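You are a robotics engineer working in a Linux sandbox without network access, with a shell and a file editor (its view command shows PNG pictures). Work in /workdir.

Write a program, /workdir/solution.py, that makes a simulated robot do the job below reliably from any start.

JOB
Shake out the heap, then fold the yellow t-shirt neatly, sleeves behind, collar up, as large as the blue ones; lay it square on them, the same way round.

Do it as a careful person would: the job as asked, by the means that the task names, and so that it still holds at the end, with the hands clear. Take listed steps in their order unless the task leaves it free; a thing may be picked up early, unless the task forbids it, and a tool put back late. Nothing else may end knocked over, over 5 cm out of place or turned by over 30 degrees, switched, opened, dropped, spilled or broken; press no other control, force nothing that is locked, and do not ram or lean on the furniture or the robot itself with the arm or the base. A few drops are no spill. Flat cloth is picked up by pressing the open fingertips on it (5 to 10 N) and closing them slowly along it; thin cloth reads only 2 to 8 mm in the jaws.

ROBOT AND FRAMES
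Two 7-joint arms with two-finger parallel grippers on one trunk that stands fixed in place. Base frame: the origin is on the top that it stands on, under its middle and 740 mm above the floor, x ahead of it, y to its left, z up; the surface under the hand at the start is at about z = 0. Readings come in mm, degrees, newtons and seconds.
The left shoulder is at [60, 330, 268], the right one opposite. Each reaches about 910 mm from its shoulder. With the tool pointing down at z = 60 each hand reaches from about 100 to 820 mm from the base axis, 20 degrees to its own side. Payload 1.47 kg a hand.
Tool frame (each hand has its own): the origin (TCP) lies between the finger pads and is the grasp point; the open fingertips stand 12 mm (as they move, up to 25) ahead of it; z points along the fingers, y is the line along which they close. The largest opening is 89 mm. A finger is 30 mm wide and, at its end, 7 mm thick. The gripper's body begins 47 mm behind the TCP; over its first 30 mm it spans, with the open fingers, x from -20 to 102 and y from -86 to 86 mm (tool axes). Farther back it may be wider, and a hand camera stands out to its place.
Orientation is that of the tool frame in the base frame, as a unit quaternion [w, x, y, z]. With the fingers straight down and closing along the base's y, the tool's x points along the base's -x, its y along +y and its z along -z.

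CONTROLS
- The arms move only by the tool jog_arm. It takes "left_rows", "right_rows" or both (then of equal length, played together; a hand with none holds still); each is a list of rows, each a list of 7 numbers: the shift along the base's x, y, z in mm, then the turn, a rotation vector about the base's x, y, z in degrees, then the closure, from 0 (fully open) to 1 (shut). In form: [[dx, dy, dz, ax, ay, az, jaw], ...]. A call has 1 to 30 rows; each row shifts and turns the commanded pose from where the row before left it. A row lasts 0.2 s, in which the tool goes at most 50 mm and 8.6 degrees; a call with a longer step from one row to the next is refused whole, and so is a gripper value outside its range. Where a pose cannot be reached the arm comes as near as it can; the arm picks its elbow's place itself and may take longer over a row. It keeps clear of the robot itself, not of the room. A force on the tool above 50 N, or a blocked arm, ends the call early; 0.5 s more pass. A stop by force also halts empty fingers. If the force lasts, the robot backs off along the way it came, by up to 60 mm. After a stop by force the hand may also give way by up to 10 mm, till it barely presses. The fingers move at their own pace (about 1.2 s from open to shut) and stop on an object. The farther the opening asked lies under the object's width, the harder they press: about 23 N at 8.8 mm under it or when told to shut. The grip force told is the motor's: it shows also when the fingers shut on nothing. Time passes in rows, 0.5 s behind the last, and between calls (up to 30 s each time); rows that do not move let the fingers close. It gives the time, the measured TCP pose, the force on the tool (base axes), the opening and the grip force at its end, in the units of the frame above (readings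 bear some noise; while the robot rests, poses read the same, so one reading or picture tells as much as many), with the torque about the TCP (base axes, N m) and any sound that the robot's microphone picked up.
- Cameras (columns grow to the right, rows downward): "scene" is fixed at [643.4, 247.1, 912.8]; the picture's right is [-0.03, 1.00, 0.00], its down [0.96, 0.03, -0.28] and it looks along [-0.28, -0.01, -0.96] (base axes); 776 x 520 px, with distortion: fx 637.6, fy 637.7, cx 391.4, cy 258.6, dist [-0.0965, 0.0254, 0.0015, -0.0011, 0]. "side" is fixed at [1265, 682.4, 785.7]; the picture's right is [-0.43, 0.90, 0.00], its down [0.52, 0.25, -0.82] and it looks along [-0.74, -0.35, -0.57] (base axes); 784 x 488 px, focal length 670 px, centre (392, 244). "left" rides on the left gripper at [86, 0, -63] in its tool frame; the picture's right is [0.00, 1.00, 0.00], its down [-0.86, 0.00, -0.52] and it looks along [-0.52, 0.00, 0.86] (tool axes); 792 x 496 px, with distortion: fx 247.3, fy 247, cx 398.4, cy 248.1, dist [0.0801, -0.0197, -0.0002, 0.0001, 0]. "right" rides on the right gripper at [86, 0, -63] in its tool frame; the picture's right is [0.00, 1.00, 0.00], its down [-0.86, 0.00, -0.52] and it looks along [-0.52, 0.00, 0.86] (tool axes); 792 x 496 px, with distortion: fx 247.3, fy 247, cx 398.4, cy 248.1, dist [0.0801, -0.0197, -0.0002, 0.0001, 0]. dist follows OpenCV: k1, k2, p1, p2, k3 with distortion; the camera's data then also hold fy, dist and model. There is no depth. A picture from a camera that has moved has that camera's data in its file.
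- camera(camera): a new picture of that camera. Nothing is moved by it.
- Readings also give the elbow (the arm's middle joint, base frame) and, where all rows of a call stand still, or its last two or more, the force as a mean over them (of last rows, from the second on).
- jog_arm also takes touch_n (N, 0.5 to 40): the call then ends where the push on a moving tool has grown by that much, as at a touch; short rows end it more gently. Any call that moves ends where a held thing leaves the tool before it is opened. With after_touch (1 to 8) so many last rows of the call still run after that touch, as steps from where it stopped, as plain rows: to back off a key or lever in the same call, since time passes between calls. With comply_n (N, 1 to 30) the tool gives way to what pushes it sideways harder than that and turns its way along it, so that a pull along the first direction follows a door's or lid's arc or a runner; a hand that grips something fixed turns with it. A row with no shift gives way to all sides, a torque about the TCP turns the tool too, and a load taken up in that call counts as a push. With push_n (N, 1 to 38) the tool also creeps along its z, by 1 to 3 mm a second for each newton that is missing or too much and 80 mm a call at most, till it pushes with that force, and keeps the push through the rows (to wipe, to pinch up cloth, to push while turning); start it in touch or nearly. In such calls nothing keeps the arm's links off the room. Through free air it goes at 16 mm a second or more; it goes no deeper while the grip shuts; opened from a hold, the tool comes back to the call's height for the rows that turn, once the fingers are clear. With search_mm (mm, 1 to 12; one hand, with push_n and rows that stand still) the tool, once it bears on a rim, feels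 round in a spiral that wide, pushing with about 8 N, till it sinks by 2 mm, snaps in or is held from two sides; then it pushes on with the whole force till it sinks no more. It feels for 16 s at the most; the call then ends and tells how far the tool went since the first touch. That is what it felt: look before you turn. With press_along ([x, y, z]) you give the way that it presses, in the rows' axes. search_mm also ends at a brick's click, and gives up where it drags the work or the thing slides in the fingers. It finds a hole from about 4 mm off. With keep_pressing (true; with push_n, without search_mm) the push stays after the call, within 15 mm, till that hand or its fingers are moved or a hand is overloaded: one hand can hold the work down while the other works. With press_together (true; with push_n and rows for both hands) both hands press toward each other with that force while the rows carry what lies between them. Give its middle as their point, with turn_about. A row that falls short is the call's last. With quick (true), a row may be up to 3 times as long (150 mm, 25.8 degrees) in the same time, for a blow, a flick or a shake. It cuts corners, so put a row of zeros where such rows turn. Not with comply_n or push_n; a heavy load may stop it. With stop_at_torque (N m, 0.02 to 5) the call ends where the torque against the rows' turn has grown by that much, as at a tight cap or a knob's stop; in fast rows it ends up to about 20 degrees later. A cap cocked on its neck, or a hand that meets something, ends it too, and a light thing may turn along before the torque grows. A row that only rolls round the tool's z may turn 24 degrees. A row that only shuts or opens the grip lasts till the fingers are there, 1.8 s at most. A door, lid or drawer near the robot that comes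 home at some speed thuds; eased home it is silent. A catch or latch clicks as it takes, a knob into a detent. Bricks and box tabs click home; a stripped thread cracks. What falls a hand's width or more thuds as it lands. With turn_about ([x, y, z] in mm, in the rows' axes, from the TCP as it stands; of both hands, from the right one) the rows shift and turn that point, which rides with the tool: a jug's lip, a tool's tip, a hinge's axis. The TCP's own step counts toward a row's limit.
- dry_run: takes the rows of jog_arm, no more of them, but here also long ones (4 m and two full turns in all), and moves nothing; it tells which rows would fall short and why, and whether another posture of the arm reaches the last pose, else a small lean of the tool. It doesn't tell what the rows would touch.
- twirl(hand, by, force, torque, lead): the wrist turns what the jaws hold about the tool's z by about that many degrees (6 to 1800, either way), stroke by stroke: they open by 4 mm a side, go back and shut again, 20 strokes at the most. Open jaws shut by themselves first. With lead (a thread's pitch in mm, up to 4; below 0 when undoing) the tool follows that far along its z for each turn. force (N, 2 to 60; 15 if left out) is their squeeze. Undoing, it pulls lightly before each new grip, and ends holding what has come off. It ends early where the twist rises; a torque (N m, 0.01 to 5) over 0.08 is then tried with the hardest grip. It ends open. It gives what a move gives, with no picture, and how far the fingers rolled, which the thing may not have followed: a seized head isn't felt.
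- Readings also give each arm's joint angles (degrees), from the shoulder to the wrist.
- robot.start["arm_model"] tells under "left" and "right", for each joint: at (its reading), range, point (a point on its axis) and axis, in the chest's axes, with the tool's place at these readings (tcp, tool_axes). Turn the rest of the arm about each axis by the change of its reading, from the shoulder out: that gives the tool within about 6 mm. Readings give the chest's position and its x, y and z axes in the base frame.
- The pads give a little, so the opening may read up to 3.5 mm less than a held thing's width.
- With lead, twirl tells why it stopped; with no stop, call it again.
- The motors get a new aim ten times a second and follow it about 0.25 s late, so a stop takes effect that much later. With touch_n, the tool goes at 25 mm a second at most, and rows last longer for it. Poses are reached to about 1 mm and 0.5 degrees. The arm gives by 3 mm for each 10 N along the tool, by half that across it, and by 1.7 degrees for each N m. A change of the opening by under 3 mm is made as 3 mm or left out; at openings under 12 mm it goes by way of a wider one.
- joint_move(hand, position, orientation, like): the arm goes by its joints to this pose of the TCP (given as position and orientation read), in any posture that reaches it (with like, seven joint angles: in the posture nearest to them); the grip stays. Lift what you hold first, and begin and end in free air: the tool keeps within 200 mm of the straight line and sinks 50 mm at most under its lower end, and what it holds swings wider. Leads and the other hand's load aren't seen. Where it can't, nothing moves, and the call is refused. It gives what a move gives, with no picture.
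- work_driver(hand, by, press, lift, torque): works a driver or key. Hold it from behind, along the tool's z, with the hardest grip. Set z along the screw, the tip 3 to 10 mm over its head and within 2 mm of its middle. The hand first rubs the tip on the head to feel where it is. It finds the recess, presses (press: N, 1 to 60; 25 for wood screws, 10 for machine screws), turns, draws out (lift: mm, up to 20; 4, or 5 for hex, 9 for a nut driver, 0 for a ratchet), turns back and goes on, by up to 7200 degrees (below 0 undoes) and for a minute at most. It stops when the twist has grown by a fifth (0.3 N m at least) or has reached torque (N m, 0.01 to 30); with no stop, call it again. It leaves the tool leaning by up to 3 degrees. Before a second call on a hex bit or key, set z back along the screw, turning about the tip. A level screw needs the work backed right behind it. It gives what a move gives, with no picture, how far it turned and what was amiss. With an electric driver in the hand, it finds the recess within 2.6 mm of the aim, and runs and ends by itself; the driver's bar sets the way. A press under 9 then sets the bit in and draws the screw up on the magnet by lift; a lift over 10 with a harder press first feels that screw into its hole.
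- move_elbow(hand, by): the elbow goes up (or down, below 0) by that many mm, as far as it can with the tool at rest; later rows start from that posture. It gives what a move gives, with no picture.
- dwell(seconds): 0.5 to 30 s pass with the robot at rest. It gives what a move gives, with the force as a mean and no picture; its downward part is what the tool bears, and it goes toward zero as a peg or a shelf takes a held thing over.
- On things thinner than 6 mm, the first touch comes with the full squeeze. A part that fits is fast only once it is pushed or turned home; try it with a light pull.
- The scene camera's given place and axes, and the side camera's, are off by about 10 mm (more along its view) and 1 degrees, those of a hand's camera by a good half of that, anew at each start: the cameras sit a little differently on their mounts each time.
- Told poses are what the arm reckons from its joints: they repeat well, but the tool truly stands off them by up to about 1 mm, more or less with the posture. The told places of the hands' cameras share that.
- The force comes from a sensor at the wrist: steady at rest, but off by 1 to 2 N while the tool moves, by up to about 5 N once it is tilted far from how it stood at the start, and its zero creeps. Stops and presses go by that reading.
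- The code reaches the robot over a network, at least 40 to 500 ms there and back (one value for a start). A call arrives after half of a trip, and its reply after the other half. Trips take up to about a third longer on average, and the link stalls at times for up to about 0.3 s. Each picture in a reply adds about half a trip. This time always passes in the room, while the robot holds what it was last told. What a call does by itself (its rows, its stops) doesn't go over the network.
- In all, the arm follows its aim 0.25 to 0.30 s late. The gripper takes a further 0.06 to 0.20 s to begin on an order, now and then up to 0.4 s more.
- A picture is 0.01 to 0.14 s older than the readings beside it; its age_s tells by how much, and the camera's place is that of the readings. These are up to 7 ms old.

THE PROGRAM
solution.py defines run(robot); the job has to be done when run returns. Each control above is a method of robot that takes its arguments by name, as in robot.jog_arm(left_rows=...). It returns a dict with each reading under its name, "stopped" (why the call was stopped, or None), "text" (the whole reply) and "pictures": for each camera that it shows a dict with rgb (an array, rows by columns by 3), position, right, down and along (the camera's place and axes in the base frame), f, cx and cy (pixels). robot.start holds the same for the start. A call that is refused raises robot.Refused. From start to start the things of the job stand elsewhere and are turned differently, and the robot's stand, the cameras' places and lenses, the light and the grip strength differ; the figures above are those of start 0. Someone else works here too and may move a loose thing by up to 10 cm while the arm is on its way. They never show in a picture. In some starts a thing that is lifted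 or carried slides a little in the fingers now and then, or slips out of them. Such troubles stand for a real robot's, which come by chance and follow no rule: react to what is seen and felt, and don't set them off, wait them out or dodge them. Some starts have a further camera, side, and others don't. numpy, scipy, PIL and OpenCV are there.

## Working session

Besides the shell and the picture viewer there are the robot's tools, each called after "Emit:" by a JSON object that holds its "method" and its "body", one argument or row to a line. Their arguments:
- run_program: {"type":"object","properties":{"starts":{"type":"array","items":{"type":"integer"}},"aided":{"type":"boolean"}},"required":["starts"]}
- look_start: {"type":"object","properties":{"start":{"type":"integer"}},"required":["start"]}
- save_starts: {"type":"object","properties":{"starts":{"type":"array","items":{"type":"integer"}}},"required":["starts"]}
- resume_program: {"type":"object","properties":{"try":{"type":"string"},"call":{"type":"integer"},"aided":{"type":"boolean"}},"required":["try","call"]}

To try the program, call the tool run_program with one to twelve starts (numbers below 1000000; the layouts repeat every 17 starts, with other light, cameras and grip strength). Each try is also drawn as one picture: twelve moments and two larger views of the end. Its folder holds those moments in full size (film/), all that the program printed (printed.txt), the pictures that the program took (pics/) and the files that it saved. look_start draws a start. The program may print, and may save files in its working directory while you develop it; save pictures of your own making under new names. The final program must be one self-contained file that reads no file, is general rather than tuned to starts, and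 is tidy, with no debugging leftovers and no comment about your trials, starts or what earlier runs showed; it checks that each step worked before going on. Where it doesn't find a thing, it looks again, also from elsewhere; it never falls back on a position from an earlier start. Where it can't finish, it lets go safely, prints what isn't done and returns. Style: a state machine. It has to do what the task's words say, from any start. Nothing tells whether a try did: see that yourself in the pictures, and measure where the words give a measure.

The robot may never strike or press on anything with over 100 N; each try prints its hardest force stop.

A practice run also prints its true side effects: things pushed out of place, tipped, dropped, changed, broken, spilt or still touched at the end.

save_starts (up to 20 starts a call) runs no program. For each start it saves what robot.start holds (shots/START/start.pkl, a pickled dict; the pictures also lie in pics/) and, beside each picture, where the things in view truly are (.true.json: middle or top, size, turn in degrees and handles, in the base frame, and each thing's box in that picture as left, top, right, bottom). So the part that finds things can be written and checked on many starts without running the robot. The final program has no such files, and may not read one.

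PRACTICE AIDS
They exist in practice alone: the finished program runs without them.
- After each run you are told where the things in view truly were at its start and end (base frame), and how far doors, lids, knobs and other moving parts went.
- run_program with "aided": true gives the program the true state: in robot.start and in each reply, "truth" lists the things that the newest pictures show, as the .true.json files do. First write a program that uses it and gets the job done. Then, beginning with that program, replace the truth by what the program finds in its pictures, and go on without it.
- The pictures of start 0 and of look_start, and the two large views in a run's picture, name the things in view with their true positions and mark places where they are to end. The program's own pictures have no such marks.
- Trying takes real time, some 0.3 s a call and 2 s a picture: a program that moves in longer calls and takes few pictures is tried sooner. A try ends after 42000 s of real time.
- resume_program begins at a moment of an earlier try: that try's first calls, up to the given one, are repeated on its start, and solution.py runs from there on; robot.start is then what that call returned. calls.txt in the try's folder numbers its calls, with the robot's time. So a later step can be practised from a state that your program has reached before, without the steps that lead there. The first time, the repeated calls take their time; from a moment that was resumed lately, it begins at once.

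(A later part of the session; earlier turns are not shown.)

View /tmp/m1.jpg

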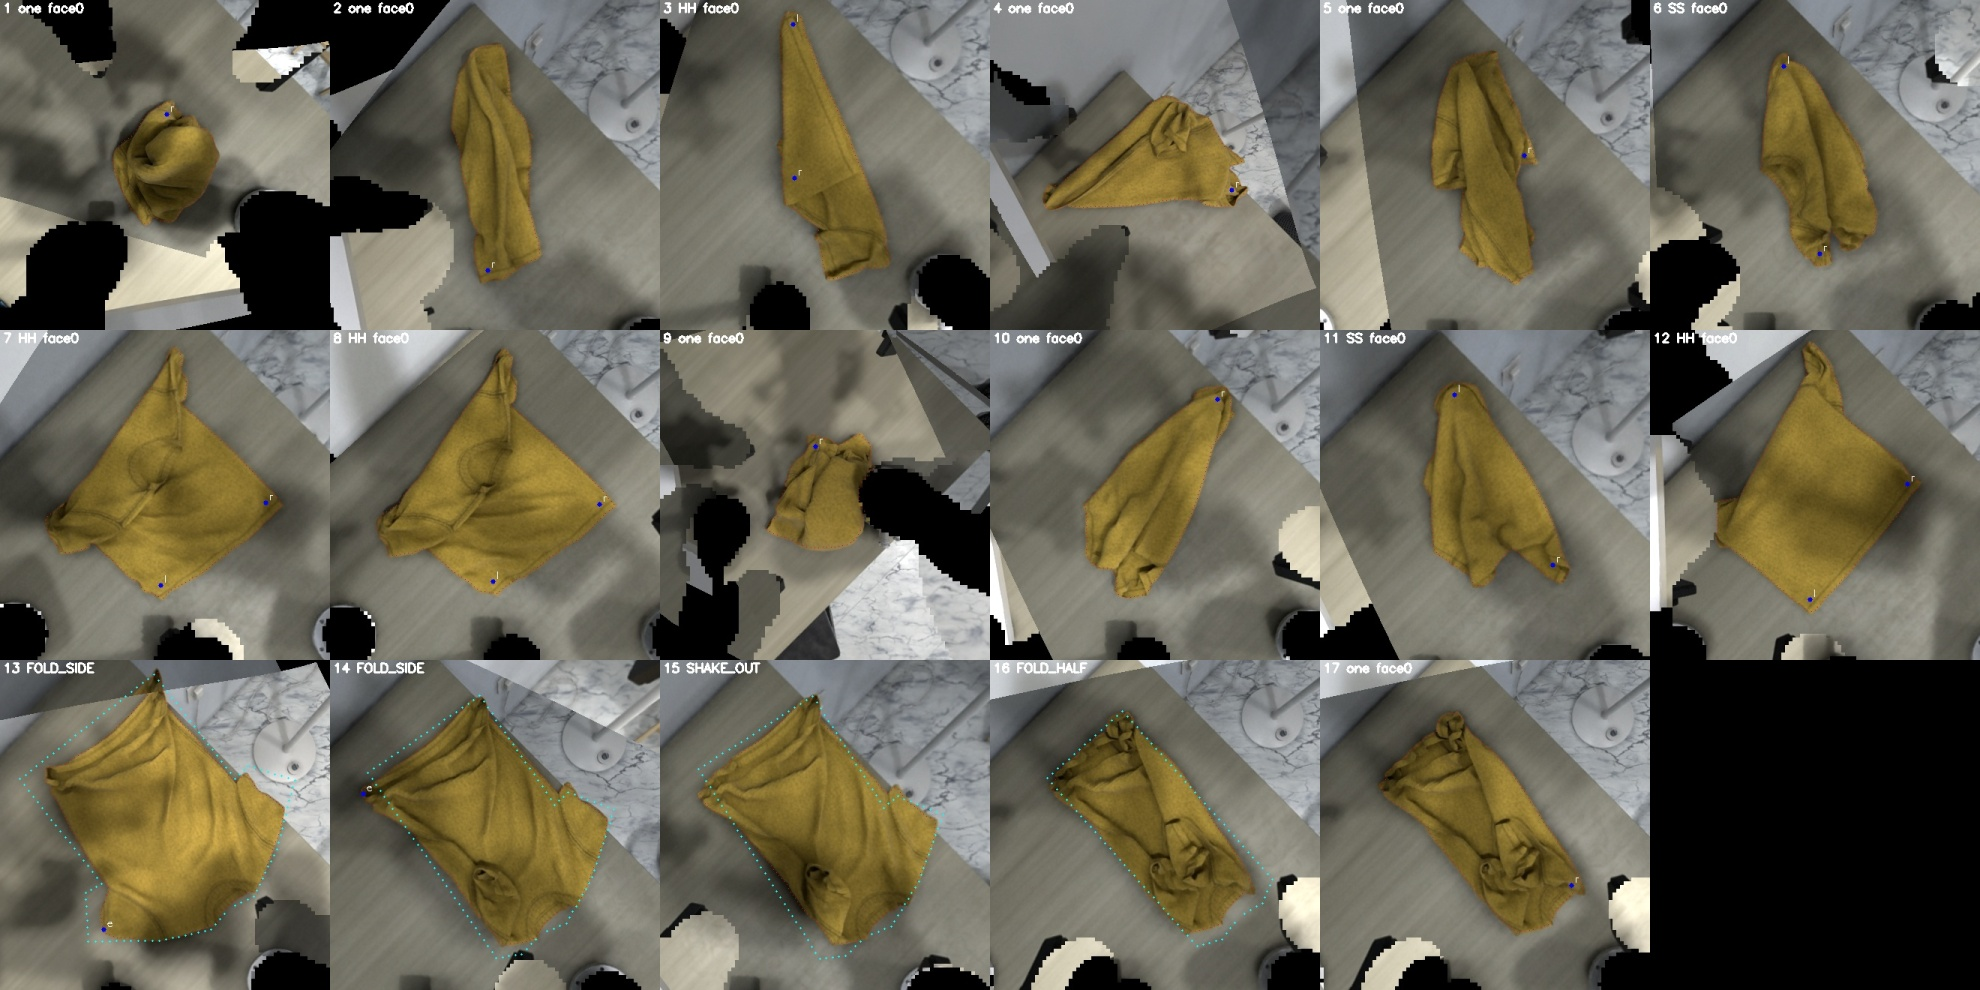

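View /tmp/m2.jpg

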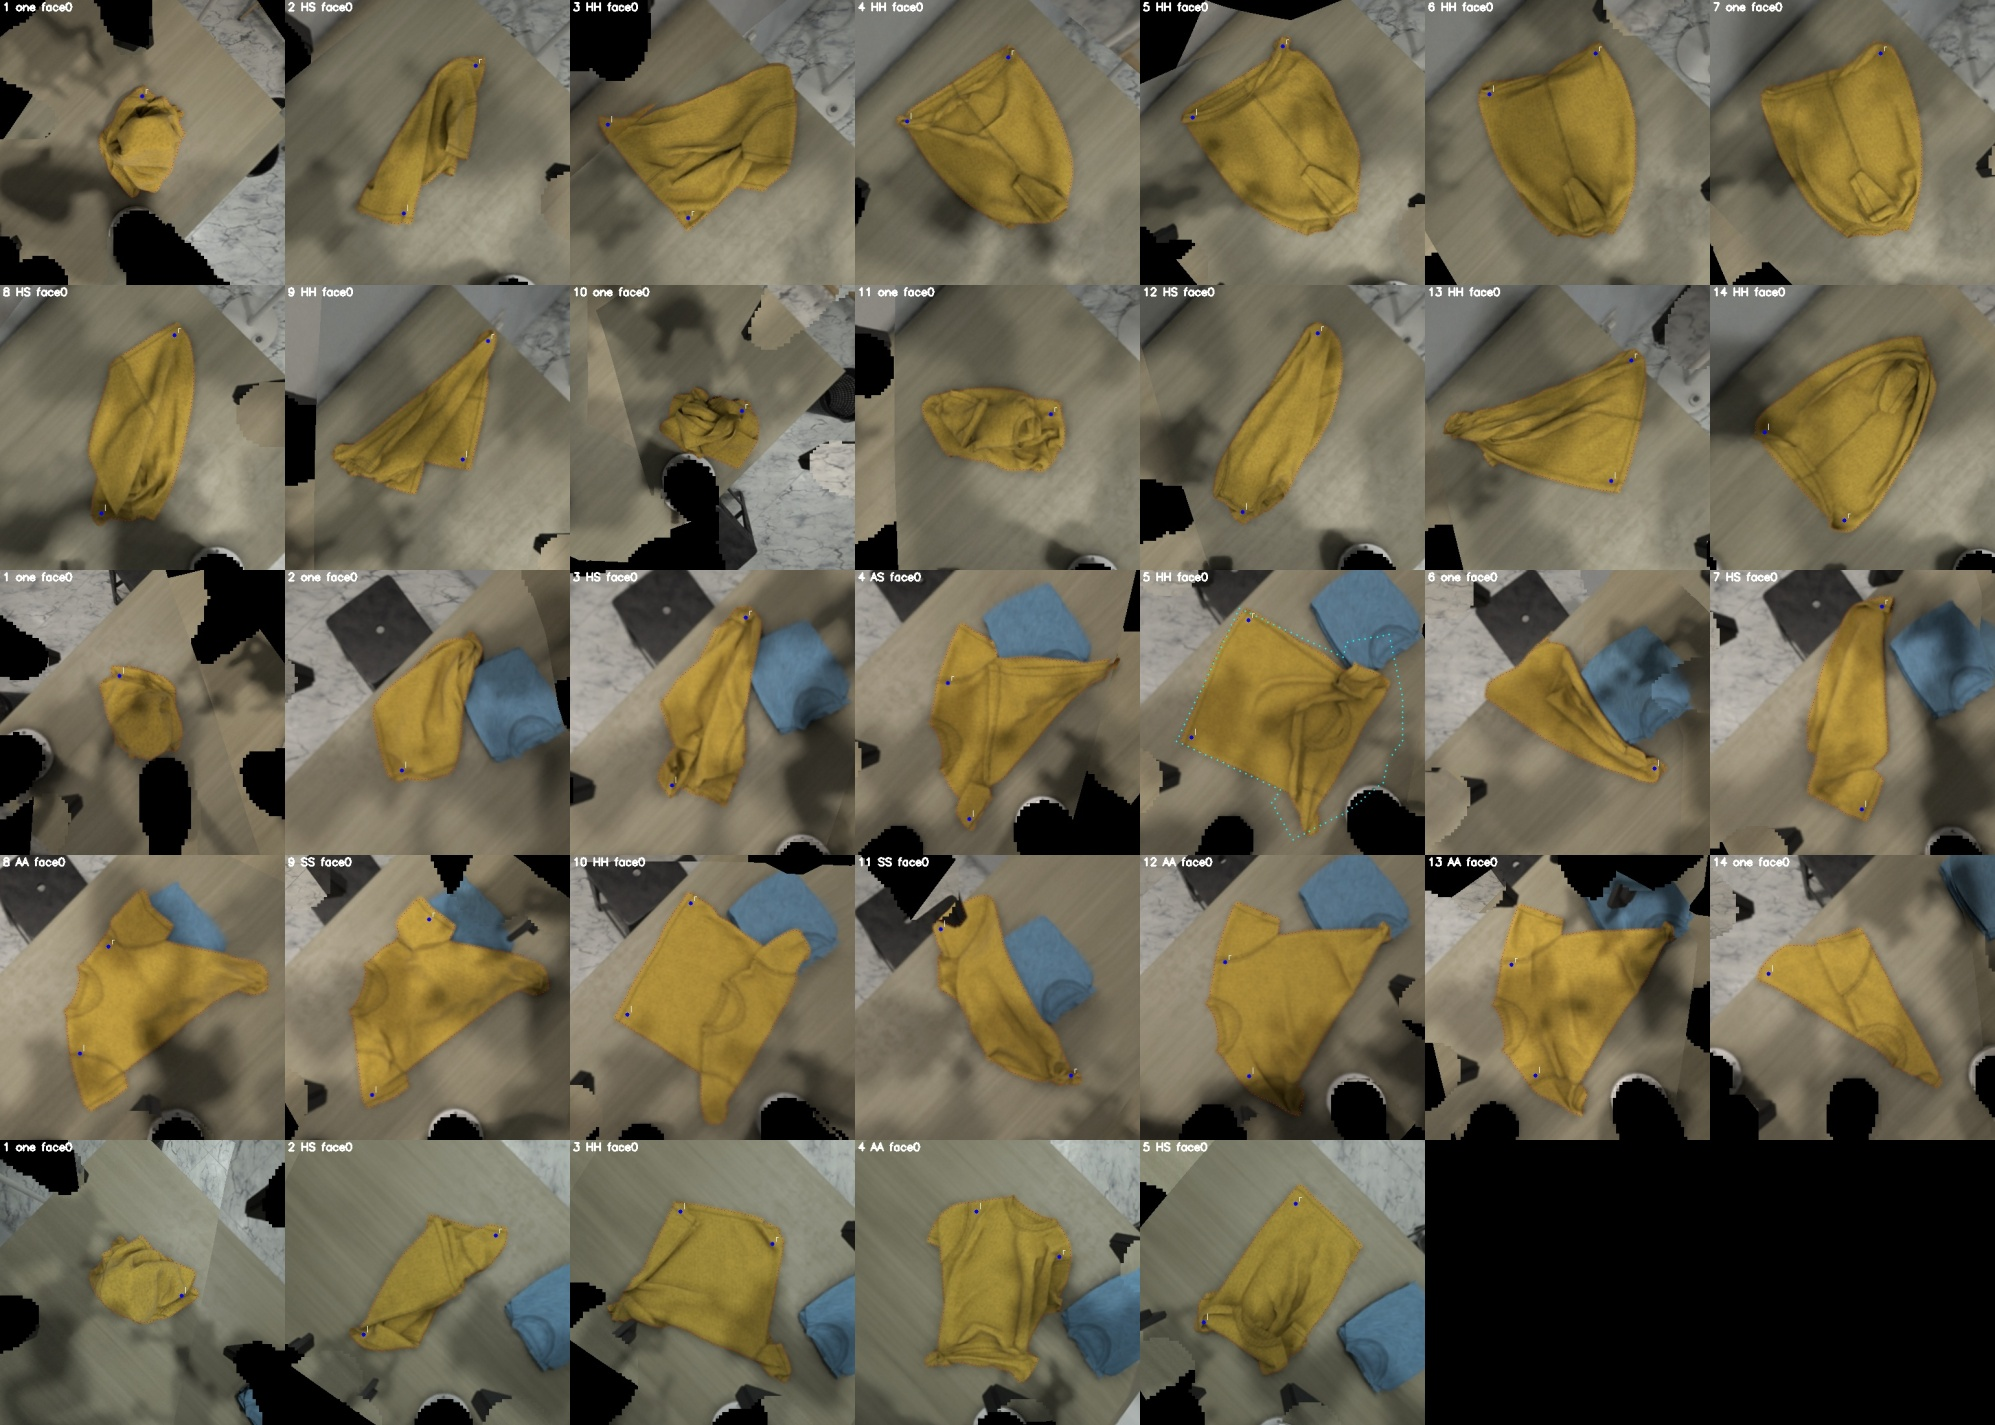

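```bash
cd /workdir; for i in 1 2 3 14 9 0; do echo "=== $i"; grep -A1 -B1 'push\|HOLD\|^folding' runs/007_start$i/printed.txt | grep 'push\|HOLD\|^folding' | cut -c1-150 | sed 's/| think [0-9.]* real//; s/spot.*//' | paste - - | cut -c1-190; done | head -120
```

```text
=== 1
  HOLD one {'l': [559.0, 362.0]} 	22 jog_arm 9 push  71/211 t 47.8(+2.9)  l[562, 378, 32] w4.5 f7 r[432, -167, 209] w89.0 f0
  HOLD AS {'l': [267.0, 437.0], 'r': [519.0, 265.0]} 	42 jog_arm 9 push  183/843 t 95.3(+7.2)  l[284, 441, 32] w6.4 f7 r[502, 260, 34] w3.8 f7
  HOLD one {'l': [396.0, 642.0]} 	67 jog_arm 9 push  74/1478 t 148.5(+2.7)  l[406, 630, 32] w5.8 f7 r[376, -137, 306] w89.0 f0
  HOLD HS {'l': [318.0, 529.0], 'r': [604.0, 221.0]} 	82 jog_arm 9 push  204/2054 t 186.9(+7.3)  l[330, 519, 29] w6.1 f8 r[586, 230, 32] w4.8 f7
  HOLD HH {'l': [673.0, 473.0], 'r': [560.0, 184.0]} 	103 jog_arm 9 push  126/2599 t 238.3(+7.3)  l[665, 460, 28] w2.6 f7 r[552, 201, 28] w2.9 f7
folding a side in	134 jog_arm 9 push  214/3249 t 302.1(+7.3)  l[236, 213, 37] w1.9 f7 r[478, 93, 27] w2.6 f6
folding a side in	152 jog_arm 9 push  159/3654 t 337.7(+7.3)  l[623, 470, 27] w1.9 f8 r[296, 444, 31] w1.9 f7
folding the shirt in half	170 jog_arm 9 push  146/4135 t 377.3(+7.3)  l[664, 304, 30] w0.0 f7 r[602, 136, 31] w2.6 f7
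folding the shirt in half	185 jog_arm 9 push  192/4481 t 409.5(+7.3)  l[656, 310, 30] w0.0 f7 r[599, 141, 30] w1.9 f7
folding the shirt in half	  HOLD AA {'l': [617.0, 337.0], 'r': [574.0, 135.0]} 
198 jog_arm 9 push  178/4807 t 441.5(+7.3)  l[614, 322, 30] w3.8 f7 r[567, 152, 28] w3.5 f7	  HOLD HH {'l': [415.0, 498.0], 'r': [266.0, 370.0]} 
223 jog_arm 9 push  253/5548 t 497.4(+7.3)  l[414, 481, 32] w4.5 f7 r[272, 347, 30] w3.2 f8	  HOLD HS {'l': [257.0, 462.0], 'r': [643.0, 239.0]} 
246 jog_arm 9 push  97/6196 t 545.1(+3.0)  l[270, 451, 35] w4.5 f6 r[624, 247, 31] w3.8 f7	  HOLD HH {'l': [237.0, 280.0], 'r': [496.0, 271.0]} 
270 jog_arm 9 push  229/7038 t 598.7(+7.3)  l[255, 276, 30] w6.1 f4 r[480, 271, 29] w3.8 f7	  HOLD HS {'l': [609.0, 537.0], 'r': [278.0, 504.0]} 
294 jog_arm 9 push  199/7939 t 653.4(+7.2)  l[610, 521, 28] w3.5 f7 r[294, 485, 28] w3.8 f7	  HOLD HH {'l': [248.0, 246.0], 'r': [472.0, 121.0]} 
=== 2
  HOLD one {'r': [352.0, -159.0]} 	42 jog_arm 9 push  147/434 t 92.6(+3.3)  l[256, 204, 256] w88.8 f0 r[337, -159, 34] w5.0 f6
  HOLD one {'r': [239.0, -115.0]} 	56 jog_arm 9 push  51/801 t 120.8(+2.8)  l[292, 210, 263] w88.8 f0 r[255, -107, 31] w2.6 f7
  HOLD HS {'l': [226.0, -54.0], 'r': [610.0, -127.0]} 	69 jog_arm 9 push  215/1312 t 155.5(+7.3)  l[234, -72, 28] w3.6 f8 r[595, -122, 30] w3.6 f7
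  HOLD AA {'l': [290.0, 71.0], 'r': [284.0, -213.0]} 	91 jog_arm 9 push  162/1927 t 204.0(+7.3)  l[309, 69, 28] w3.3 f7 r[297, -200, 28] w2.3 f8
  HOLD SS {'l': [350.0, 198.0], 'r': [565.0, -112.0]} 	108 jog_arm 9 push  182/2467 t 246.3(+7.3)  l[364, 187, 29] w3.3 f8 r[555, -103, 30] w5.9 f7
  HOLD HH {'l': [216.0, -146.0], 'r': [492.0, -287.0]} 	125 jog_arm 9 push  181/3060 t 290.2(+7.3)  l[229, -138, 28] w1.7 f9 r[495, -269, 27] w3.3 f7
  HOLD SS {'l': [262.0, 38.0], 'r': [554.0, -250.0]} 	137 jog_arm 9 push  242/3469 t 319.6(+7.2)  l[266, 20, 27] w3.3 f7 r[544, -238, 28] w5.9 f7
  HOLD HH {'l': [260.0, -159.0], 'r': [501.0, -342.0]} 	154 jog_arm 9 push  142/4148 t 360.3(+7.3)  l[278, -157, 28] w4.0 f7 r[497, -326, 27] w0.0 f8
  HOLD HH {'l': [275.0, -162.0], 'r': [501.0, -350.0]} 	166 jog_arm 9 push  207/4478 t 387.8(+7.2)  l[291, -155, 29] w3.6 f8 r[500, -333, 28] w2.0 f8
folding a side in	200 jog_arm 9 push  82/5004 t 463.9(+3.0)  l[492, 85, 27] w3.6 f6 r[211, -73, 30] w3.6 f7
  HOLD HH {'l': [503.0, 53.0], 'r': [625.0, -136.0]} 	220 jog_arm 9 push  204/5466 t 501.4(+7.2)  l[504, 37, 32] w4.0 f7 r[613, -141, 29] w5.3 f7
folding a side in	folding a side in
282 jog_arm 9 push  122/6299 t 626.9(+3.4)  l[503, 132, 30] w3.3 f7 r[243, -13, 29] w4.3 f6	folding a side in
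297 jog_arm 9 push  179/6749 t 654.2(+7.3)  l[186, -87, 28] w7.6 f7 r[445, -287, 324] w88.8 f0	folding a side in
314 jog_arm 9 push  94/7049 t 679.6(+3.1)  l[626, -89, 30] w2.6 f7 r[413, -315, 29] w3.3 f7	folding a side in
331 jog_arm 9 push  227/7543 t 711.6(+7.3)  l[600, -31, 27] w3.3 f7 r[269, -117, 297] w88.8 f0	folding the shirt in half
348 jog_arm 9 push  156/7926 t 744.7(+7.3)  l[192, -87, 28] w1.7 f8 r[270, -230, 30] w0.3 f7	  HOLD one {'r': [203.0, -96.0]} 
=== 3
  HOLD one {'r': [269.0, -135.0]} 	46 jog_arm 9 push  165/449 t 93.6(+3.8)  l[225, 183, 222] w88.7 f0 r[254, -131, 32] w4.8 f6
  HOLD one {'r': [208.0, -6.0]} 	60 jog_arm 9 push  193/982 t 125.6(+7.3)  l[291, 207, 229] w88.7 f0 r[222, -15, 28] w2.9 f6
  HOLD HH {'l': [574.0, -27.0], 'r': [267.0, -31.0]} 	75 jog_arm 9 push  236/1488 t 162.3(+7.2)  l[559, -34, 30] w3.6 f7 r[270, -46, 34] w6.8 f7
  HOLD one {'r': [496.0, -201.0]} 	98 jog_arm 9 push  98/2169 t 209.7(+3.0)  l[256, 184, 275] w88.3 f0 r[492, -185, 30] w3.2 f8
  HOLD one {'r': [420.0, -118.0]} 	112 jog_arm 9 push  54/2480 t 240.7(+2.7)  l[302, 218, 259] w88.3 f0 r[427, -102, 30] w4.4 f8
  HOLD SS {'l': [583.0, -3.0], 'r': [207.0, -74.0]} 	127 jog_arm 9 push  326/3107 t 281.3(+7.3)  l[567, -5, 30] w5.1 f7 r[218, -61, 30] w4.0 f7
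  HOLD HH {'l': [152.0, 46.0], 'r': [318.0, -165.0]} 	146 jog_arm 9 push  265/3932 t 327.6(+7.2)  l[170, 43, 27] w4.0 f7 r[311, -150, 27] w0.0 f7
  HOLD HH {'l': [164.0, 38.0], 'r': [319.0, -174.0]} 	157 jog_arm 9 push  158/4252 t 355.2(+7.2)  l[181, 40, 28] w3.2 f6 r[314, -157, 28] w1.1 f8
  HOLD one {'r': [156.0, -189.0]} 	174 jog_arm 9 push  249/5080 t 389.8(+7.3)  l[293, 250, 253] w88.7 f0 r[140, -179, 35] w3.6 f8
  HOLD one {'r': [534.0, -149.0]} 	187 jog_arm 9 push  85/5487 t 416.4(+2.8)  l[214, 93, 325] w88.7 f1 r[524, -136, 30] w4.8 f7
  HOLD SS {'l': [611.0, -15.0], 'r': [271.0, -212.0]} 	202 jog_arm 9 push  125/5966 t 451.4(+3.2)  l[599, -28, 31] w6.5 f7 r[290, -214, 30] w4.8 f6
  HOLD HH {'l': [168.0, 66.0], 'r': [398.0, -129.0]} 	219 jog_arm 9 push  205/6854 t 491.9(+7.3)  l[186, 65, 27] w2.9 f5 r[397, -112, 28] w2.1 f6
folding a side in	250 jog_arm 9 push  89/7441 t 559.7(+2.8)  l[-327, 210, 229] w88.7 f0 r[188, -2, 28] w3.6 f7
folding a side in	266 jog_arm 9 push  54/7811 t 586.7(+2.8)  l[482, 131, 26] w2.1 f7 r[360, -86, 405] w88.7 f1
folding a side in	284 jog_arm 9 push  80/8061 t 613.9(+3.1)  l[616, -74, 28] w4.8 f7 r[407, -299, 28] w2.1 f6
folding the shirt in half	  HOLD one {'r': [244.0, -222.0]} 
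=== 14
  HOLD one {'l': [245.0, 102.0]} 	32 jog_arm 9 push  71/233 t 52.1(+2.7)  l[230, 95, 36] w7.3 f9 r[251, -533, 226] w88.9 f0
  HOLD one {'l': [342.0, -67.0]} 	52 jog_arm 9 push  64/751 t 88.2(+3.0)  l[361, -73, 30] w5.5 f7 r[587, -374, 255] w88.9 f1
  HOLD HS {'l': [241.0, -33.0], 'r': [629.0, -205.0]} 	71 jog_arm 9 push  76/1170 t 122.9(+2.7)  l[258, -38, 31] w6.4 f8 r[616, -197, 29] w6.8 f6
  HOLD AS {'l': [74.0, -164.0], 'r': [389.0, -114.0]} 	96 jog_arm 9 push  221/1969 t 181.9(+7.3)  l[88, -161, 30] w5.3 f8 r[385, -130, 28] w2.4 f7
  HOLD HH {'l': [238.0, 86.0], 'r': [508.0, -46.0]} 	119 jog_arm 9 push  137/2594 t 245.2(+7.4)  l[250, 71, 30] w2.9 f7 r[493, -40, 30] w3.5 f7
  HOLD one {'l': [333.0, -362.0]} 	151 jog_arm 9 push  87/3217 t 304.4(+3.3)  l[333, -350, 31] w4.0 f7 r[253, -519, 268] w88.9 f1
  HOLD HS {'l': [169.0, -124.0], 'r': [638.0, -171.0]} 	170 jog_arm 9 push  84/3705 t 343.5(+3.1)  l[184, -118, 28] w3.5 f8 r[624, -172, 29] w5.3 f8
  HOLD AA {'l': [260.0, -107.0], 'r': [508.0, -174.0]} 	191 jog_arm 9 push  131/4393 t 393.6(+4.1)  l[264, -125, 28] w2.4 f6 r[501, -188, 26] w0.0 f8
  HOLD SS {'l': [158.0, -143.0], 'r': [565.0, -274.0]} 	212 jog_arm 9 push  207/4818 t 432.4(+7.3)  l[174, -142, 29] w6.4 f7 r[552, -274, 71] w5.5 f7
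  HOLD HH {'l': [310.0, 33.0], 'r': [567.0, -114.0]} 	235 jog_arm 9 push  186/5557 t 486.1(+7.3)  l[325, 22, 30] w3.5 f7 r[554, -117, 27] w3.5 f7
  HOLD SS {'l': [612.0, -109.0], 'r': [273.0, -410.0]} 	261 jog_arm 9 push  271/6374 t 544.3(+7.3)  l[597, -106, 28] w4.0 f7 r[287, -401, 29] w6.4 f6
  HOLD AA {'l': [121.0, -84.0], 'r': [384.0, -29.0]} 	285 jog_arm 9 push  91/7063 t 599.0(+3.1)  l[131, -98, 30] w3.5 f7 r[384, -44, 28] w0.0 f7
  HOLD AA {'l': [119.0, -97.0], 'r': [377.0, -41.0]} 	302 jog_arm 9 push  291/7545 t 638.4(+7.3)  l[129, -111, 30] w5.9 f7 r[382, -57, 30] w4.4 f9
  HOLD one {'l': [296.0, 196.0]} 	
=== 9
  HOLD one {'r': [377.0, -341.0]} 	38 jog_arm 9 push  121/363 t 75.0(+3.3)  l[244, 166, 271] w88.9 f1 r[362, -337, 32] w4.0 f6
  HOLD HS {'l': [264.0, -85.0], 'r': [607.0, -251.0]} 	53 jog_arm 9 push  198/932 t 113.9(+7.5)  l[280, -78, 29] w2.4 f7 r[596, -238, 28] w5.5 f6
  HOLD HH {'l': [583.0, 85.0], 'r': [366.0, -101.0]} 	70 jog_arm 9 push  201/1560 t 163.8(+7.6)  l[578, 71, 31] w3.3 f7 r[383, -102, 28] w2.4 f8
  HOLD HH {'l': [510.0, 77.0], 'r': [658.0, -156.0]} 	90 jog_arm 9 push  75/2114 t 218.0(+3.1)  l[507, 61, 28] w4.4 f9 r[647, -148, 28] w5.9 f7
  HOLD HH {'l': [500.0, 129.0], 'r': [664.0, -79.0]} 	107 jog_arm 9 push  68/2635 t 263.2(+3.3)  l[497, 113, 28] w4.0 f7 r[652, -66, 29] w4.0 f7
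  HOLD HH {'l': [589.0, 49.0], 'r': [683.0, -198.0]} 	125 jog_arm 9 push  83/3248 t 306.1(+3.4)  l[579, 37, 28] w4.4 f7 r[671, -191, 27] w4.4 f8
  HOLD one {'r': [700.0, -190.0]} 	141 jog_arm 9 push  112/3783 t 341.3(+3.2)  l[269, 174, 212] w88.9 f1 r[685, -186, 28] w4.8 f7
  HOLD HS {'l': [203.0, -69.0], 'r': [617.0, -237.0]} 	155 jog_arm 9 push  91/4267 t 378.1(+3.2)  l[217, -81, 30] w7.7 f9 r[604, -230, 28] w4.4 f6
  HOLD HH {'l': [471.0, -171.0], 'r': [745.0, -229.0]} 	172 jog_arm 9 push  73/4909 t 419.4(+3.4)  l[485, -163, 27] w1.1 f6 r[732, -226, 30] w4.4 f7
  HOLD one {'r': [226.0, -454.0]} 	191 jog_arm 9 push  283/6097 t 468.1(+7.5)  l[281, 273, 248] w88.9 f0 r[226, -436, 35] w2.9 f7
  HOLD one {'r': [454.0, -238.0]} 	204 jog_arm 9 push  76/6606 t 502.6(+3.2)  l[344, 112, 362] w88.9 f0 r[450, -222, 27] w3.5 f6
  HOLD HS {'l': [202.0, -50.0], 'r': [616.0, -223.0]} 	219 jog_arm 9 push  249/7239 t 544.5(+7.5)  l[215, -60, 31] w5.5 f7 r[602, -223, 28] w4.4 f7
  HOLD HH {'l': [418.0, -268.0], 'r': [697.0, -315.0]} 	235 jog_arm 9 push  196/8067 t 587.0(+7.5)  l[433, -258, 30] w4.0 f7 r[682, -314, 29] w3.3 f6
  HOLD HH {'l': [388.0, 166.0], 'r': [184.0, -18.0]} 	
=== 0
  HOLD one {'l': [573.0, 329.0]} 	24 jog_arm 9 push  97/259 t 54.9(+3.4)  l[587, 339, 34] w4.5 f7 r[525, -156, 218] w88.8 f0
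  HOLD HS {'l': [268.0, 519.0], 'r': [496.0, 213.0]} 	48 jog_arm 9 push  284/1131 t 117.8(+7.6)  l[281, 509, 30] w6.4 f7 r[493, 231, 28] w4.0 f7
  HOLD HH {'l': [571.0, 469.0], 'r': [496.0, 255.0]} 	72 jog_arm 9 push  80/1862 t 176.3(+3.4)  l[558, 462, 29] w4.5 f8 r[484, 270, 30] w4.0 f7
  HOLD AA {'l': [576.0, 388.0], 'r': [470.0, 197.0]} 	101 jog_arm 9 push  53/2447 t 244.2(+3.0)  l[560, 387, 28] w4.0 f6 r[476, 213, 28] w4.0 f8
  HOLD HS {'l': [354.0, 504.0], 'r': [629.0, 292.0]} 	124 jog_arm 9 push  266/3339 t 300.5(+7.6)  l[367, 493, 35] w6.4 f7 r[621, 283, 33] w5.6 f7
```

```bash
cd /workdir; sed -n '/SEE 5 /,/SEE 12/p' runs/007_start1/printed.txt | grep -v 'joint_move\|camera scene' | sed 's/| think [0-9.]* real//' | cut -c1-170 | head -90; python - <<'E'
import sys; sys.path.insert(0,'/workdir/dev')
from lib import *
for n,(name,k,r) in enumerate(recs('runs/007_start1/log.pkl'),1):
    if 'push_n' in k and n<140: print(n,r['text'][:700].replace('\n',' | ')); print()
E
```

```text
  SEE 5 area 133132 open 0 flat 0 face 0 [64.3  0.   5.9  1.4 20.5] contrast 0.000 ([640.0, 312.0], 157) TRUE open 0.71 top 29.0 cross 89
shaking the shirt out
  HOLD HH {'l': [673.0, 473.0], 'r': [560.0, 184.0]} spot [246. 354.] 348 top 475 strain [1.2, 0.0] 4s
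102 jog_arm 6   5/2473 t 231.0(+1.9)  l[674, 471, 41] w41.6 f1 r[554, 183, 41] w41.9 f0
103 jog_arm 9 push  126/2599 t 238.3(+7.3)  l[665, 460, 28] w2.6 f7 r[552, 201, 28] w2.9 f7
104 jog_arm 13   63/2662 t 241.8(+3.5)  l[771, 364, 487] w2.6 f3 r[718, 104, 480] w2.9 f1
105 jog_arm 4   30/2692 t 243.8(+2.0)  l[778, 395, 486] w2.6 f4 r[711, 74, 480] w2.9 f4
106 camera side   5/2698 t 243.8(+0.0) 
107 jog_arm 21   128/2826 t 248.9(+5.1)  l[308, 507, 34] w2.9 f4 r[237, 192, 71] w2.9 f3
108 camera side   6/2832 t 248.9(+0.0) 
109 jog_arm 10   67/2899 t 253.2(+4.3)  l[269, 510, 148] w89.0 f1 r[193, 203, 187] w89.0 f1
seeing how the yellow shirt lies
113 camera right   2/2916 t 259.1(+0.0) 
114 camera left   2/2918 t 259.1(+0.0) 
120 camera right   2/2944 t 269.1(+0.0) 
121 camera left   2/2946 t 269.1(+0.0) 
124 camera right   2/2953 t 271.2(+0.0) 
125 camera left   2/2955 t 271.2(+0.0) 
  CARRY {'l': [[241.0, 268.0], [192.0, 43.0]], 'r': [[414.0, 218.0], [363.0, -14.0]]} to misfit 0
  FOLDS {1: 105} FOLD_SIDE [[165.0, 30.0], [216.0, 302.0]] TRUE open 0.82 top 45.0 cross -125
  SEE 7 area 153056 open 1 flat 1 face 1 [15.7  4.4  6.9  7.5  9.4] contrast 0.064 ([236.0, 349.0], 344) TRUE open 0.82 top 45.0 cross -125
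folding a side in
131 camera left   2/3012 t 292.3(+0.0) 
132 camera right   2/3015 t 292.3(+0.0) 
133 jog_arm 6   20/3034 t 294.8(+2.5)  l[232, 201, 58] w32.6 f5 r[472, 79, 40] w31.7 f1
134 jog_arm 9 push  214/3249 t 302.1(+7.3)  l[236, 213, 37] w1.9 f7 r[478, 93, 27] w2.6 f6
135 camera left   5/3253 t 302.1(+0.0) 
136 jog_arm 9   74/3327 t 305.1(+3.0)  l[253, 265, 38] w1.9 f3 r[509, 224, 37] w2.6 f0
137 camera side   5/3332 t 305.1(+0.0) 
138 jog_arm 10   65/3397 t 309.1(+4.0)  l[264, 302, 155] w89.0 f2 r[522, 260, 153] w88.3 f1
checking the folded sides
142 camera right   2/3419 t 315.9(+0.0) 
143 camera left   2/3421 t 315.9(+0.0) 
  FOLDS {1: 125, -1: 85} FOLD_SIDE [[157.0, 30.0], [253.0, 342.0]] TRUE open 0.75 top 35.0 cross -99
    profile 1 [117 128 129 127 128 129 126 124 121 118 117 126 128 129 130 133 138 119]
folding a side in
149 camera left   2/3454 t 327.1(+0.0) 
150 camera right   2/3456 t 327.1(+0.0) 
151 jog_arm 6   39/3495 t 330.4(+3.3)  l[624, 482, 40] w31.7 f1 r[290, 445, 35] w32.3 f1
152 jog_arm 9 push  159/3654 t 337.7(+7.3)  l[623, 470, 27] w1.9 f8 r[296, 444, 31] w1.9 f7
153 camera left   6/3660 t 337.7(+0.0) 
154 jog_arm 12   127/3787 t 341.1(+3.4)  l[560, 209, 35] w1.9 f1 r[278, 371, 32] w1.9 f1
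155 camera side   8/3795 t 341.1(+0.0) 
156 jog_arm 9   107/3902 t 346.0(+4.9)  l[555, 173, 157] w88.3 f0 r[267, 337, 157] w89.0 f1
checking the folded sides
162 camera right   2/3938 t 358.5(+0.0) 
163 camera left   2/3940 t 358.5(+0.0) 
  FOLDS {1: 126, -1: 105} SHAKE_OUT  TRUE open 0.56 top 37.0 cross -50
    profile 1 [110 122 129 128 127 126 126 122 122 119 115 114 124 126 128 127 129 126]
    profile -1 [ 92  95  97 102 104 104 105 107 109 110 112 111 111 114 114 116 115 113]
  LENIENT
folding the shirt in half
167 camera left   2/3968 t 367.5(+0.0) 
168 camera right   2/3970 t 367.5(+0.0) 
169 jog_arm 6   18/3989 t 370.0(+2.5)  l[675, 301, 40] w31.7 f3 r[612, 132, 39] w32.0 f1
170 jog_arm 9 push  146/4135 t 377.3(+7.3)  l[664, 304, 30] w0.0 f7 r[602, 136, 31] w2.6 f7
  the left hand holds no cloth
171 jog_arm 5   52/4187 t 380.2(+2.9)  l[663, 304, 31] w59.5 f3 r[600, 135, 28] w60.2 f1
172 jog_arm 7   33/4220 t 382.5(+2.3)  l[663, 304, 155] w89.0 f3 r[599, 135, 153] w89.0 f1
checking the folded sides
176 camera right   2/4241 t 390.3(+0.0) 
177 camera left   2/4243 t 390.3(+0.0) 
  FOLDS {1: 127, -1: 111} SHAKE_OUT  TRUE open 0.56 top 37.0 cross -49
    profile 1 [108 122 130 130 128 127 128 122 122 120 115 114 127 129 131 133 134 128]
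    profile -1 [ 92  95  97 101 104 106 106 109 111 112 113 114 114 114 117 119 119 117]
  LENIENT
folding the shirt in half
182 camera left   2/4269 t 399.6(+0.0) 
183 camera right   2/4271 t 399.6(+0.0) 
184 jog_arm 6   18/4289 t 402.2(+2.6)  l[668, 306, 41] w32.0 f2 r[610, 138, 39] w32.0 f1
185 jog_arm 9 push  192/4481 t 409.5(+7.3)  l[656, 310, 30] w0.0 f7 r[599, 141, 30] w1.9 f7
  the left hand holds no cloth
186 jog_arm 5   60/4541 t 412.2(+2.7)  l[655, 310, 30] w59.5 f3 r[598, 140, 28] w59.5 f2
187 jog_arm 7   26/4568 t 414.8(+2.6)  l[655, 310, 155] w88.3 f3 r[598, 140, 152] w89.0 f1
checking the folded sides
191 camera right   2/4585 t 420.9(+0.0) 
192 camera left   2/4587 t 420.9(+0.0) 
  FOLDS {1: 127, -1: 109} SHAKE_OUT  TRUE open 0.56 top 37.0 cross -49
    profile 1 [ 97 123 129 133 130 130 130 127 125 124 118 115 126 129 131 135 135 131]
    profile -1 [ 91  94  96  99 103 105 106 108 110 111 113 113 112 114 116 117 118 115]
  LENIENT
folding the shirt in half
  the arms cannot make the fold where the shirt lies
shaking the shirt out
  HOLD AA {'l': [617.0, 337.0], 'r': [574.0, 135.0]} spot [329. 440.] 324 top 438 strain [0.3, 0.0] 2s
197 jog_arm 6   12/4629 t 434.2(+2.1)  l[617, 338, 40] w41.9 f1 r[571, 135, 41] w42.2 f0
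198 jog_arm 9 push  178/4807 t 441.5(+7.3)  l[614, 322, 30] w3.8 f7 r[567, 152, 28] w3.5 f7
199 jog_arm 12   82/4889 t 444.7(+3.2)  l[756, 225, 450] w3.8 f2 r[661, 72, 445] w3.2 f1
200 jog_arm 9   66/4955 t 447.1(+2.4) stopped in row 5 (right hand): the force on the tool changed by as much as was asked; the commanded pose now lies on the row's line,
201 camera side   5/4960 t 447.1(+0.0) 
22 time: 47.8 | left_position: [561.6, 377.5, 32.5] | left_orientation: [0.001, 0.999, 0.032, -0.03] | left_force: [-0.3, -1.6, 6.9] | left_ft_torque: [0.05, 0.03, 0.0] | left_width: 4.5 | left_gripper_force: 23.3 | left_joint angles: [1.3, 25.9, -7.0, 117.1, 4.6, 40.7, -4.9] | left_elbow: [234.9, 332.0, 509.0] | right_position: [431.7, -166.7, 208.6] | right_orientation: [-0.002, 0.999, 0.042, 0.002] | right_force: [0.0, -0.1, 0.1] | right_ft_torque: [0.02, 0.01, -0.01] | right_width: 89.0 | right_gripper_force: 0.0 | right_joint angles: [36.6, -11.3, -12.3, 132.1, -2.7, 58.7, 21.1] | right_elbow: [60.8, -343.2, 564.9] | left joints allow a turn about the tool's z of: [210.0, -210.0] | chest position: [-0.1, -0.1, 268.0] | chest a

42 time: 95.3 | left_position: [283.9, 440.7, 32.5] | left_orientation: [0.045, 0.701, 0.71, -0.047] | left_force: [-1.3, -0.2, 7.1] | left_ft_torque: [0.11, 0.05, -0.01] | left_width: 6.4 | left_gripper_force: 17.1 | left_joint angles: [-18.0, -14.1, -13.1, 170.0, 7.0, 27.9, 53.8] | left_elbow: [35.0, 335.1, 565.1] | right_position: [502.0, 259.7, 33.6] | right_orientation: [-0.14, 0.768, 0.599, 0.179] | right_force: [-0.5, -0.8, 7.1] | right_ft_torque: [-0.02, 0.02, -0.02] | right_width: 3.8 | right_gripper_force: 5.3 | right_joint angles: [50.6, 52.8, 1.7, 79.5, 22.1, 25.2, -42.7] | right_elbow: [227.1, -123.9, 403.0] | left joints allow a turn about the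 tool's z of: [280.0, -130.0] | right joints allow a turn about the tool's

67 time: 148.5 | left_position: [406.1, 629.7, 31.8] | left_orientation: [-0.004, 0.96, 0.281, 0.013] | left_force: [-0.8, 0.9, 6.8] | left_ft_torque: [-0.05, 0.05, -0.01] | left_width: 5.8 | left_gripper_force: 16.5 | left_joint angles: [-73.8, 20.1, 31.7, 132.2, -20.3, 30.5, 6.2] | left_elbow: [126.0, 459.0, 528.0] | right_position: [376.4, -136.9, 305.7] | right_orientation: [-0.001, 0.816, 0.578, 0.001] | right_force: [-0.1, 0.0, -0.1] | right_ft_torque: [0.01, -0.02, -0.01] | right_width: 89.0 | right_gripper_force: 0.1 | right_joint angles: [60.7, -23.5, -24.2, 124.9, -9.7, 76.8, -30.1] | right_elbow: [42.9, -403.9, 556.0] | left joints allow a turn about the tool's z of: [210.0, -230.0] | chest position: [-0.1, -0.1, 268.0

82 time: 186.9 | left_position: [330.3, 518.7, 29.4] | left_orientation: [0.004, 0.927, 0.375, -0.009] | left_force: [-1.8, 0.2, 8.2] | left_ft_torque: [0.05, 0.01, 0.0] | left_width: 6.1 | left_gripper_force: 10.0 | left_joint angles: [-6.6, -0.2, -28.4, 156.9, 0.2, 24.4, 8.8] | left_elbow: [102.0, 359.9, 560.9] | right_position: [586.1, 230.3, 31.7] | right_orientation: [-0.069, 0.932, 0.234, 0.267] | right_force: [-0.5, -0.3, 6.9] | right_ft_torque: [-0.02, -0.03, -0.03] | right_width: 4.8 | right_gripper_force: 6.8 | right_joint angles: [60.7, 59.2, -17.6, 75.1, 3.7, 17.7, 24.1] | right_elbow: [209.0, -95.9, 375.3] | left joints allow a turn about the tool's z of: [180.0, -160.0] | right joints allow a turn about the tool's z

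103 time: 238.3 | left_position: [665.2, 459.6, 28.4] | left_orientation: [-0.018, 0.935, -0.351, -0.049] | left_force: [0.5, 0.3, 7.0] | left_ft_torque: [-0.03, -0.04, 0.0] | left_width: 2.6 | left_gripper_force: 5.0 | left_joint angles: [3.0, 47.0, -18.2, 84.0, 10.5, 54.8, -57.6] | left_elbow: [308.9, 333.2, 432.0] | right_position: [552.5, 200.8, 28.1] | right_orientation: [-0.01, 0.992, 0.067, 0.107] | right_force: [-0.2, -1.5, 6.5] | right_ft_torque: [-0.04, 0.04, 0.0] | right_width: 2.9 | right_gripper_force: 20.2 | right_joint angles: [52.4, 58.8, -5.5, 63.6, -4.3, 48.4, 44.8] | right_elbow: [233.0, -113.1, 375.1] | left joints allow a turn about the tool's z of: [140.0, -250.0] | right joints allow a turn about the tool's 

134 time: 302.1 | left_position: [236.5, 213.0, 37.2] | left_orientation: [-0.02, 0.975, -0.176, -0.136] | left_force: [-0.6, 0.4, 6.7] | left_ft_torque: [-0.03, 0.05, -0.05] | left_width: 1.9 | left_gripper_force: 21.2 | left_joint angles: [31.6, -14.0, -0.7, 167.0, 4.6, 42.6, 6.6] | left_elbow: [43.0, 341.2, 564.8] | right_position: [477.6, 92.9, 27.3] | right_orientation: [-0.003, 0.99, -0.144, -0.002] | right_force: [0.0, 0.1, 6.4] | right_ft_torque: [0.02, -0.01, 0.0] | right_width: 2.6 | right_gripper_force: 12.3 | right_joint angles: [44.5, 38.4, 0.9, 97.3, -0.3, 44.2, 62.0] | right_elbow: [218.8, -173.0, 465.0] | left joints allow a turn about the tool's z of: [190.0, -180.0] | right joints allow a turn about the tool's z 
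```

```bash
cd /workdir; ls runs/007_start1/pics/*.png | xargs -n1 basename | tr '\n' ' '; echo; sed -n '104,112p' runs/007_start1/calls.txt | cut -c1-150; cat > dev/pm.py <<'E'
"""python dev/pm.py RUN COLS WIDTH name[:x0,y0,x1,y1] ..."""
import sys,cv2,numpy as np,glob
def load(run,n):
    n,*crop=n.split(':'); f=glob.glob(f'/workdir/runs/{run}/pics/{n}*.png')[0]; im=cv2.imread(f)
    if crop: a,b,c,d=map(int,crop[0].split(',')); im=im[b:d,a:c]
    im=np.clip(im*min(115/np.median(im),2.5),0,255).astype('u1'); return im,f.split('/')[-1][:-4]
def mont(items,cols,W,out='/tmp/m.jpg'):
    ims=[]
    for im,t in items:
        im=cv2.resize(im,(W,int(W*im.shape[0]/im.shape[1])),interpolation=cv2.INTER_AREA if W<im.shape[1] else cv2.INTER_CUBIC); cv2.putText(im,t,(4,16),0,.55,(0,0,255),2); ims.append(im)
    H=max(len(i) for i in ims); ims=[np.pad(i,((0,H-len(i)),(0,0),(0,0))) for i in ims]
    while len(ims)%cols: ims.append(ims[0]*0)
    cv2.imwrite(out,np.vstack([np.hstack(ims[i:i+cols]) for i in range(0,len(ims),cols)]),[1,88])
if __name__=='__main__': mont([load(sys.argv[1],n) for n in sys.argv[4:]],int(sys.argv[2]),int(sys.argv[3]))
E
```

```text
000_left.png 000_right.png 000_scene.png 000_side.png 003_scene.png 004_left.png 005_right.png 006_scene.png 007_left.png 008_right.png 014_right.png 015_left.png 016_scene.png 020_left.png 021_right.png 022_scene.png 033_side.png 038_right.png 039_left.png 040_scene.png 045_right.png 046_left.png 047_scene.png 059_side.png 062_side.png 071_right.png 072_left.png 073_scene.png 078_left.png 079_right.png 080_scene.png 089_side.png 095_right.png 096_left.png 097_scene.png 107_side.png 110_side.png 116_right.png 117_left.png 118_scene.png 121_right.png 122_left.png 123_scene.png 132_side.png 134_side.png 140_right.png 141_left.png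 142_scene.png 147_right.png 148_left.png 149_scene.png 151_right.png 152_left.png 153_scene.png 159_left.png 160_right.png 163_left.png 166_side.png 171_right.png 172_left.png 173_scene.png 178_left.png 179_right.png 183_left.png 185_side.png 193_right.png 194_left.png 195_scene.png 198_left.png 199_right.png 208_right.png 209_left.png 210_scene.png 214_left.png 215_right.png 224_right.png 225_left.png 226_scene.png 235_side.png 237_side.png 242_right.png 243_left.png 244_scene.png 247_right.png 248_left.png 249_scene.png 266_side.png 268_side.png 272_right.png 273_left.png 274_scene.png 279_right.png 280_left.png 281_scene.png 289_side.png 292_side.png 296_right.png 297_left.png 298_scene.png 302_right.png 303_left.png 304_scene.png 315_side.png 317_side.png 325_right.png 326_left.png 327_scene.png 329_left.png 330_right.png 331_scene.png 339_side.png 341_side.png 347_right.png 348_left.png 349_scene.png 352_right.png 353_left.png 354_scene.png 357_right.png 358_left.png 359_scene.png 
104 238.3 s jog_arm
105 241.8 s jog_arm
106 243.8 s jog_arm
107 244.0 s camera
108 248.9 s jog_arm
109 249.1 s camera
110 253.2 s jog_arm
111 255.8 s joint_move
112 257.6 s joint_move
```

```bash
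cd /workdir; python dev/pm.py 007_start1 3 660 132_side 134_side 140_right 159_left 163_left 166_side 178_left 183_left 185_side 193_right 198_left 199_right
```

```text
(no output)
```

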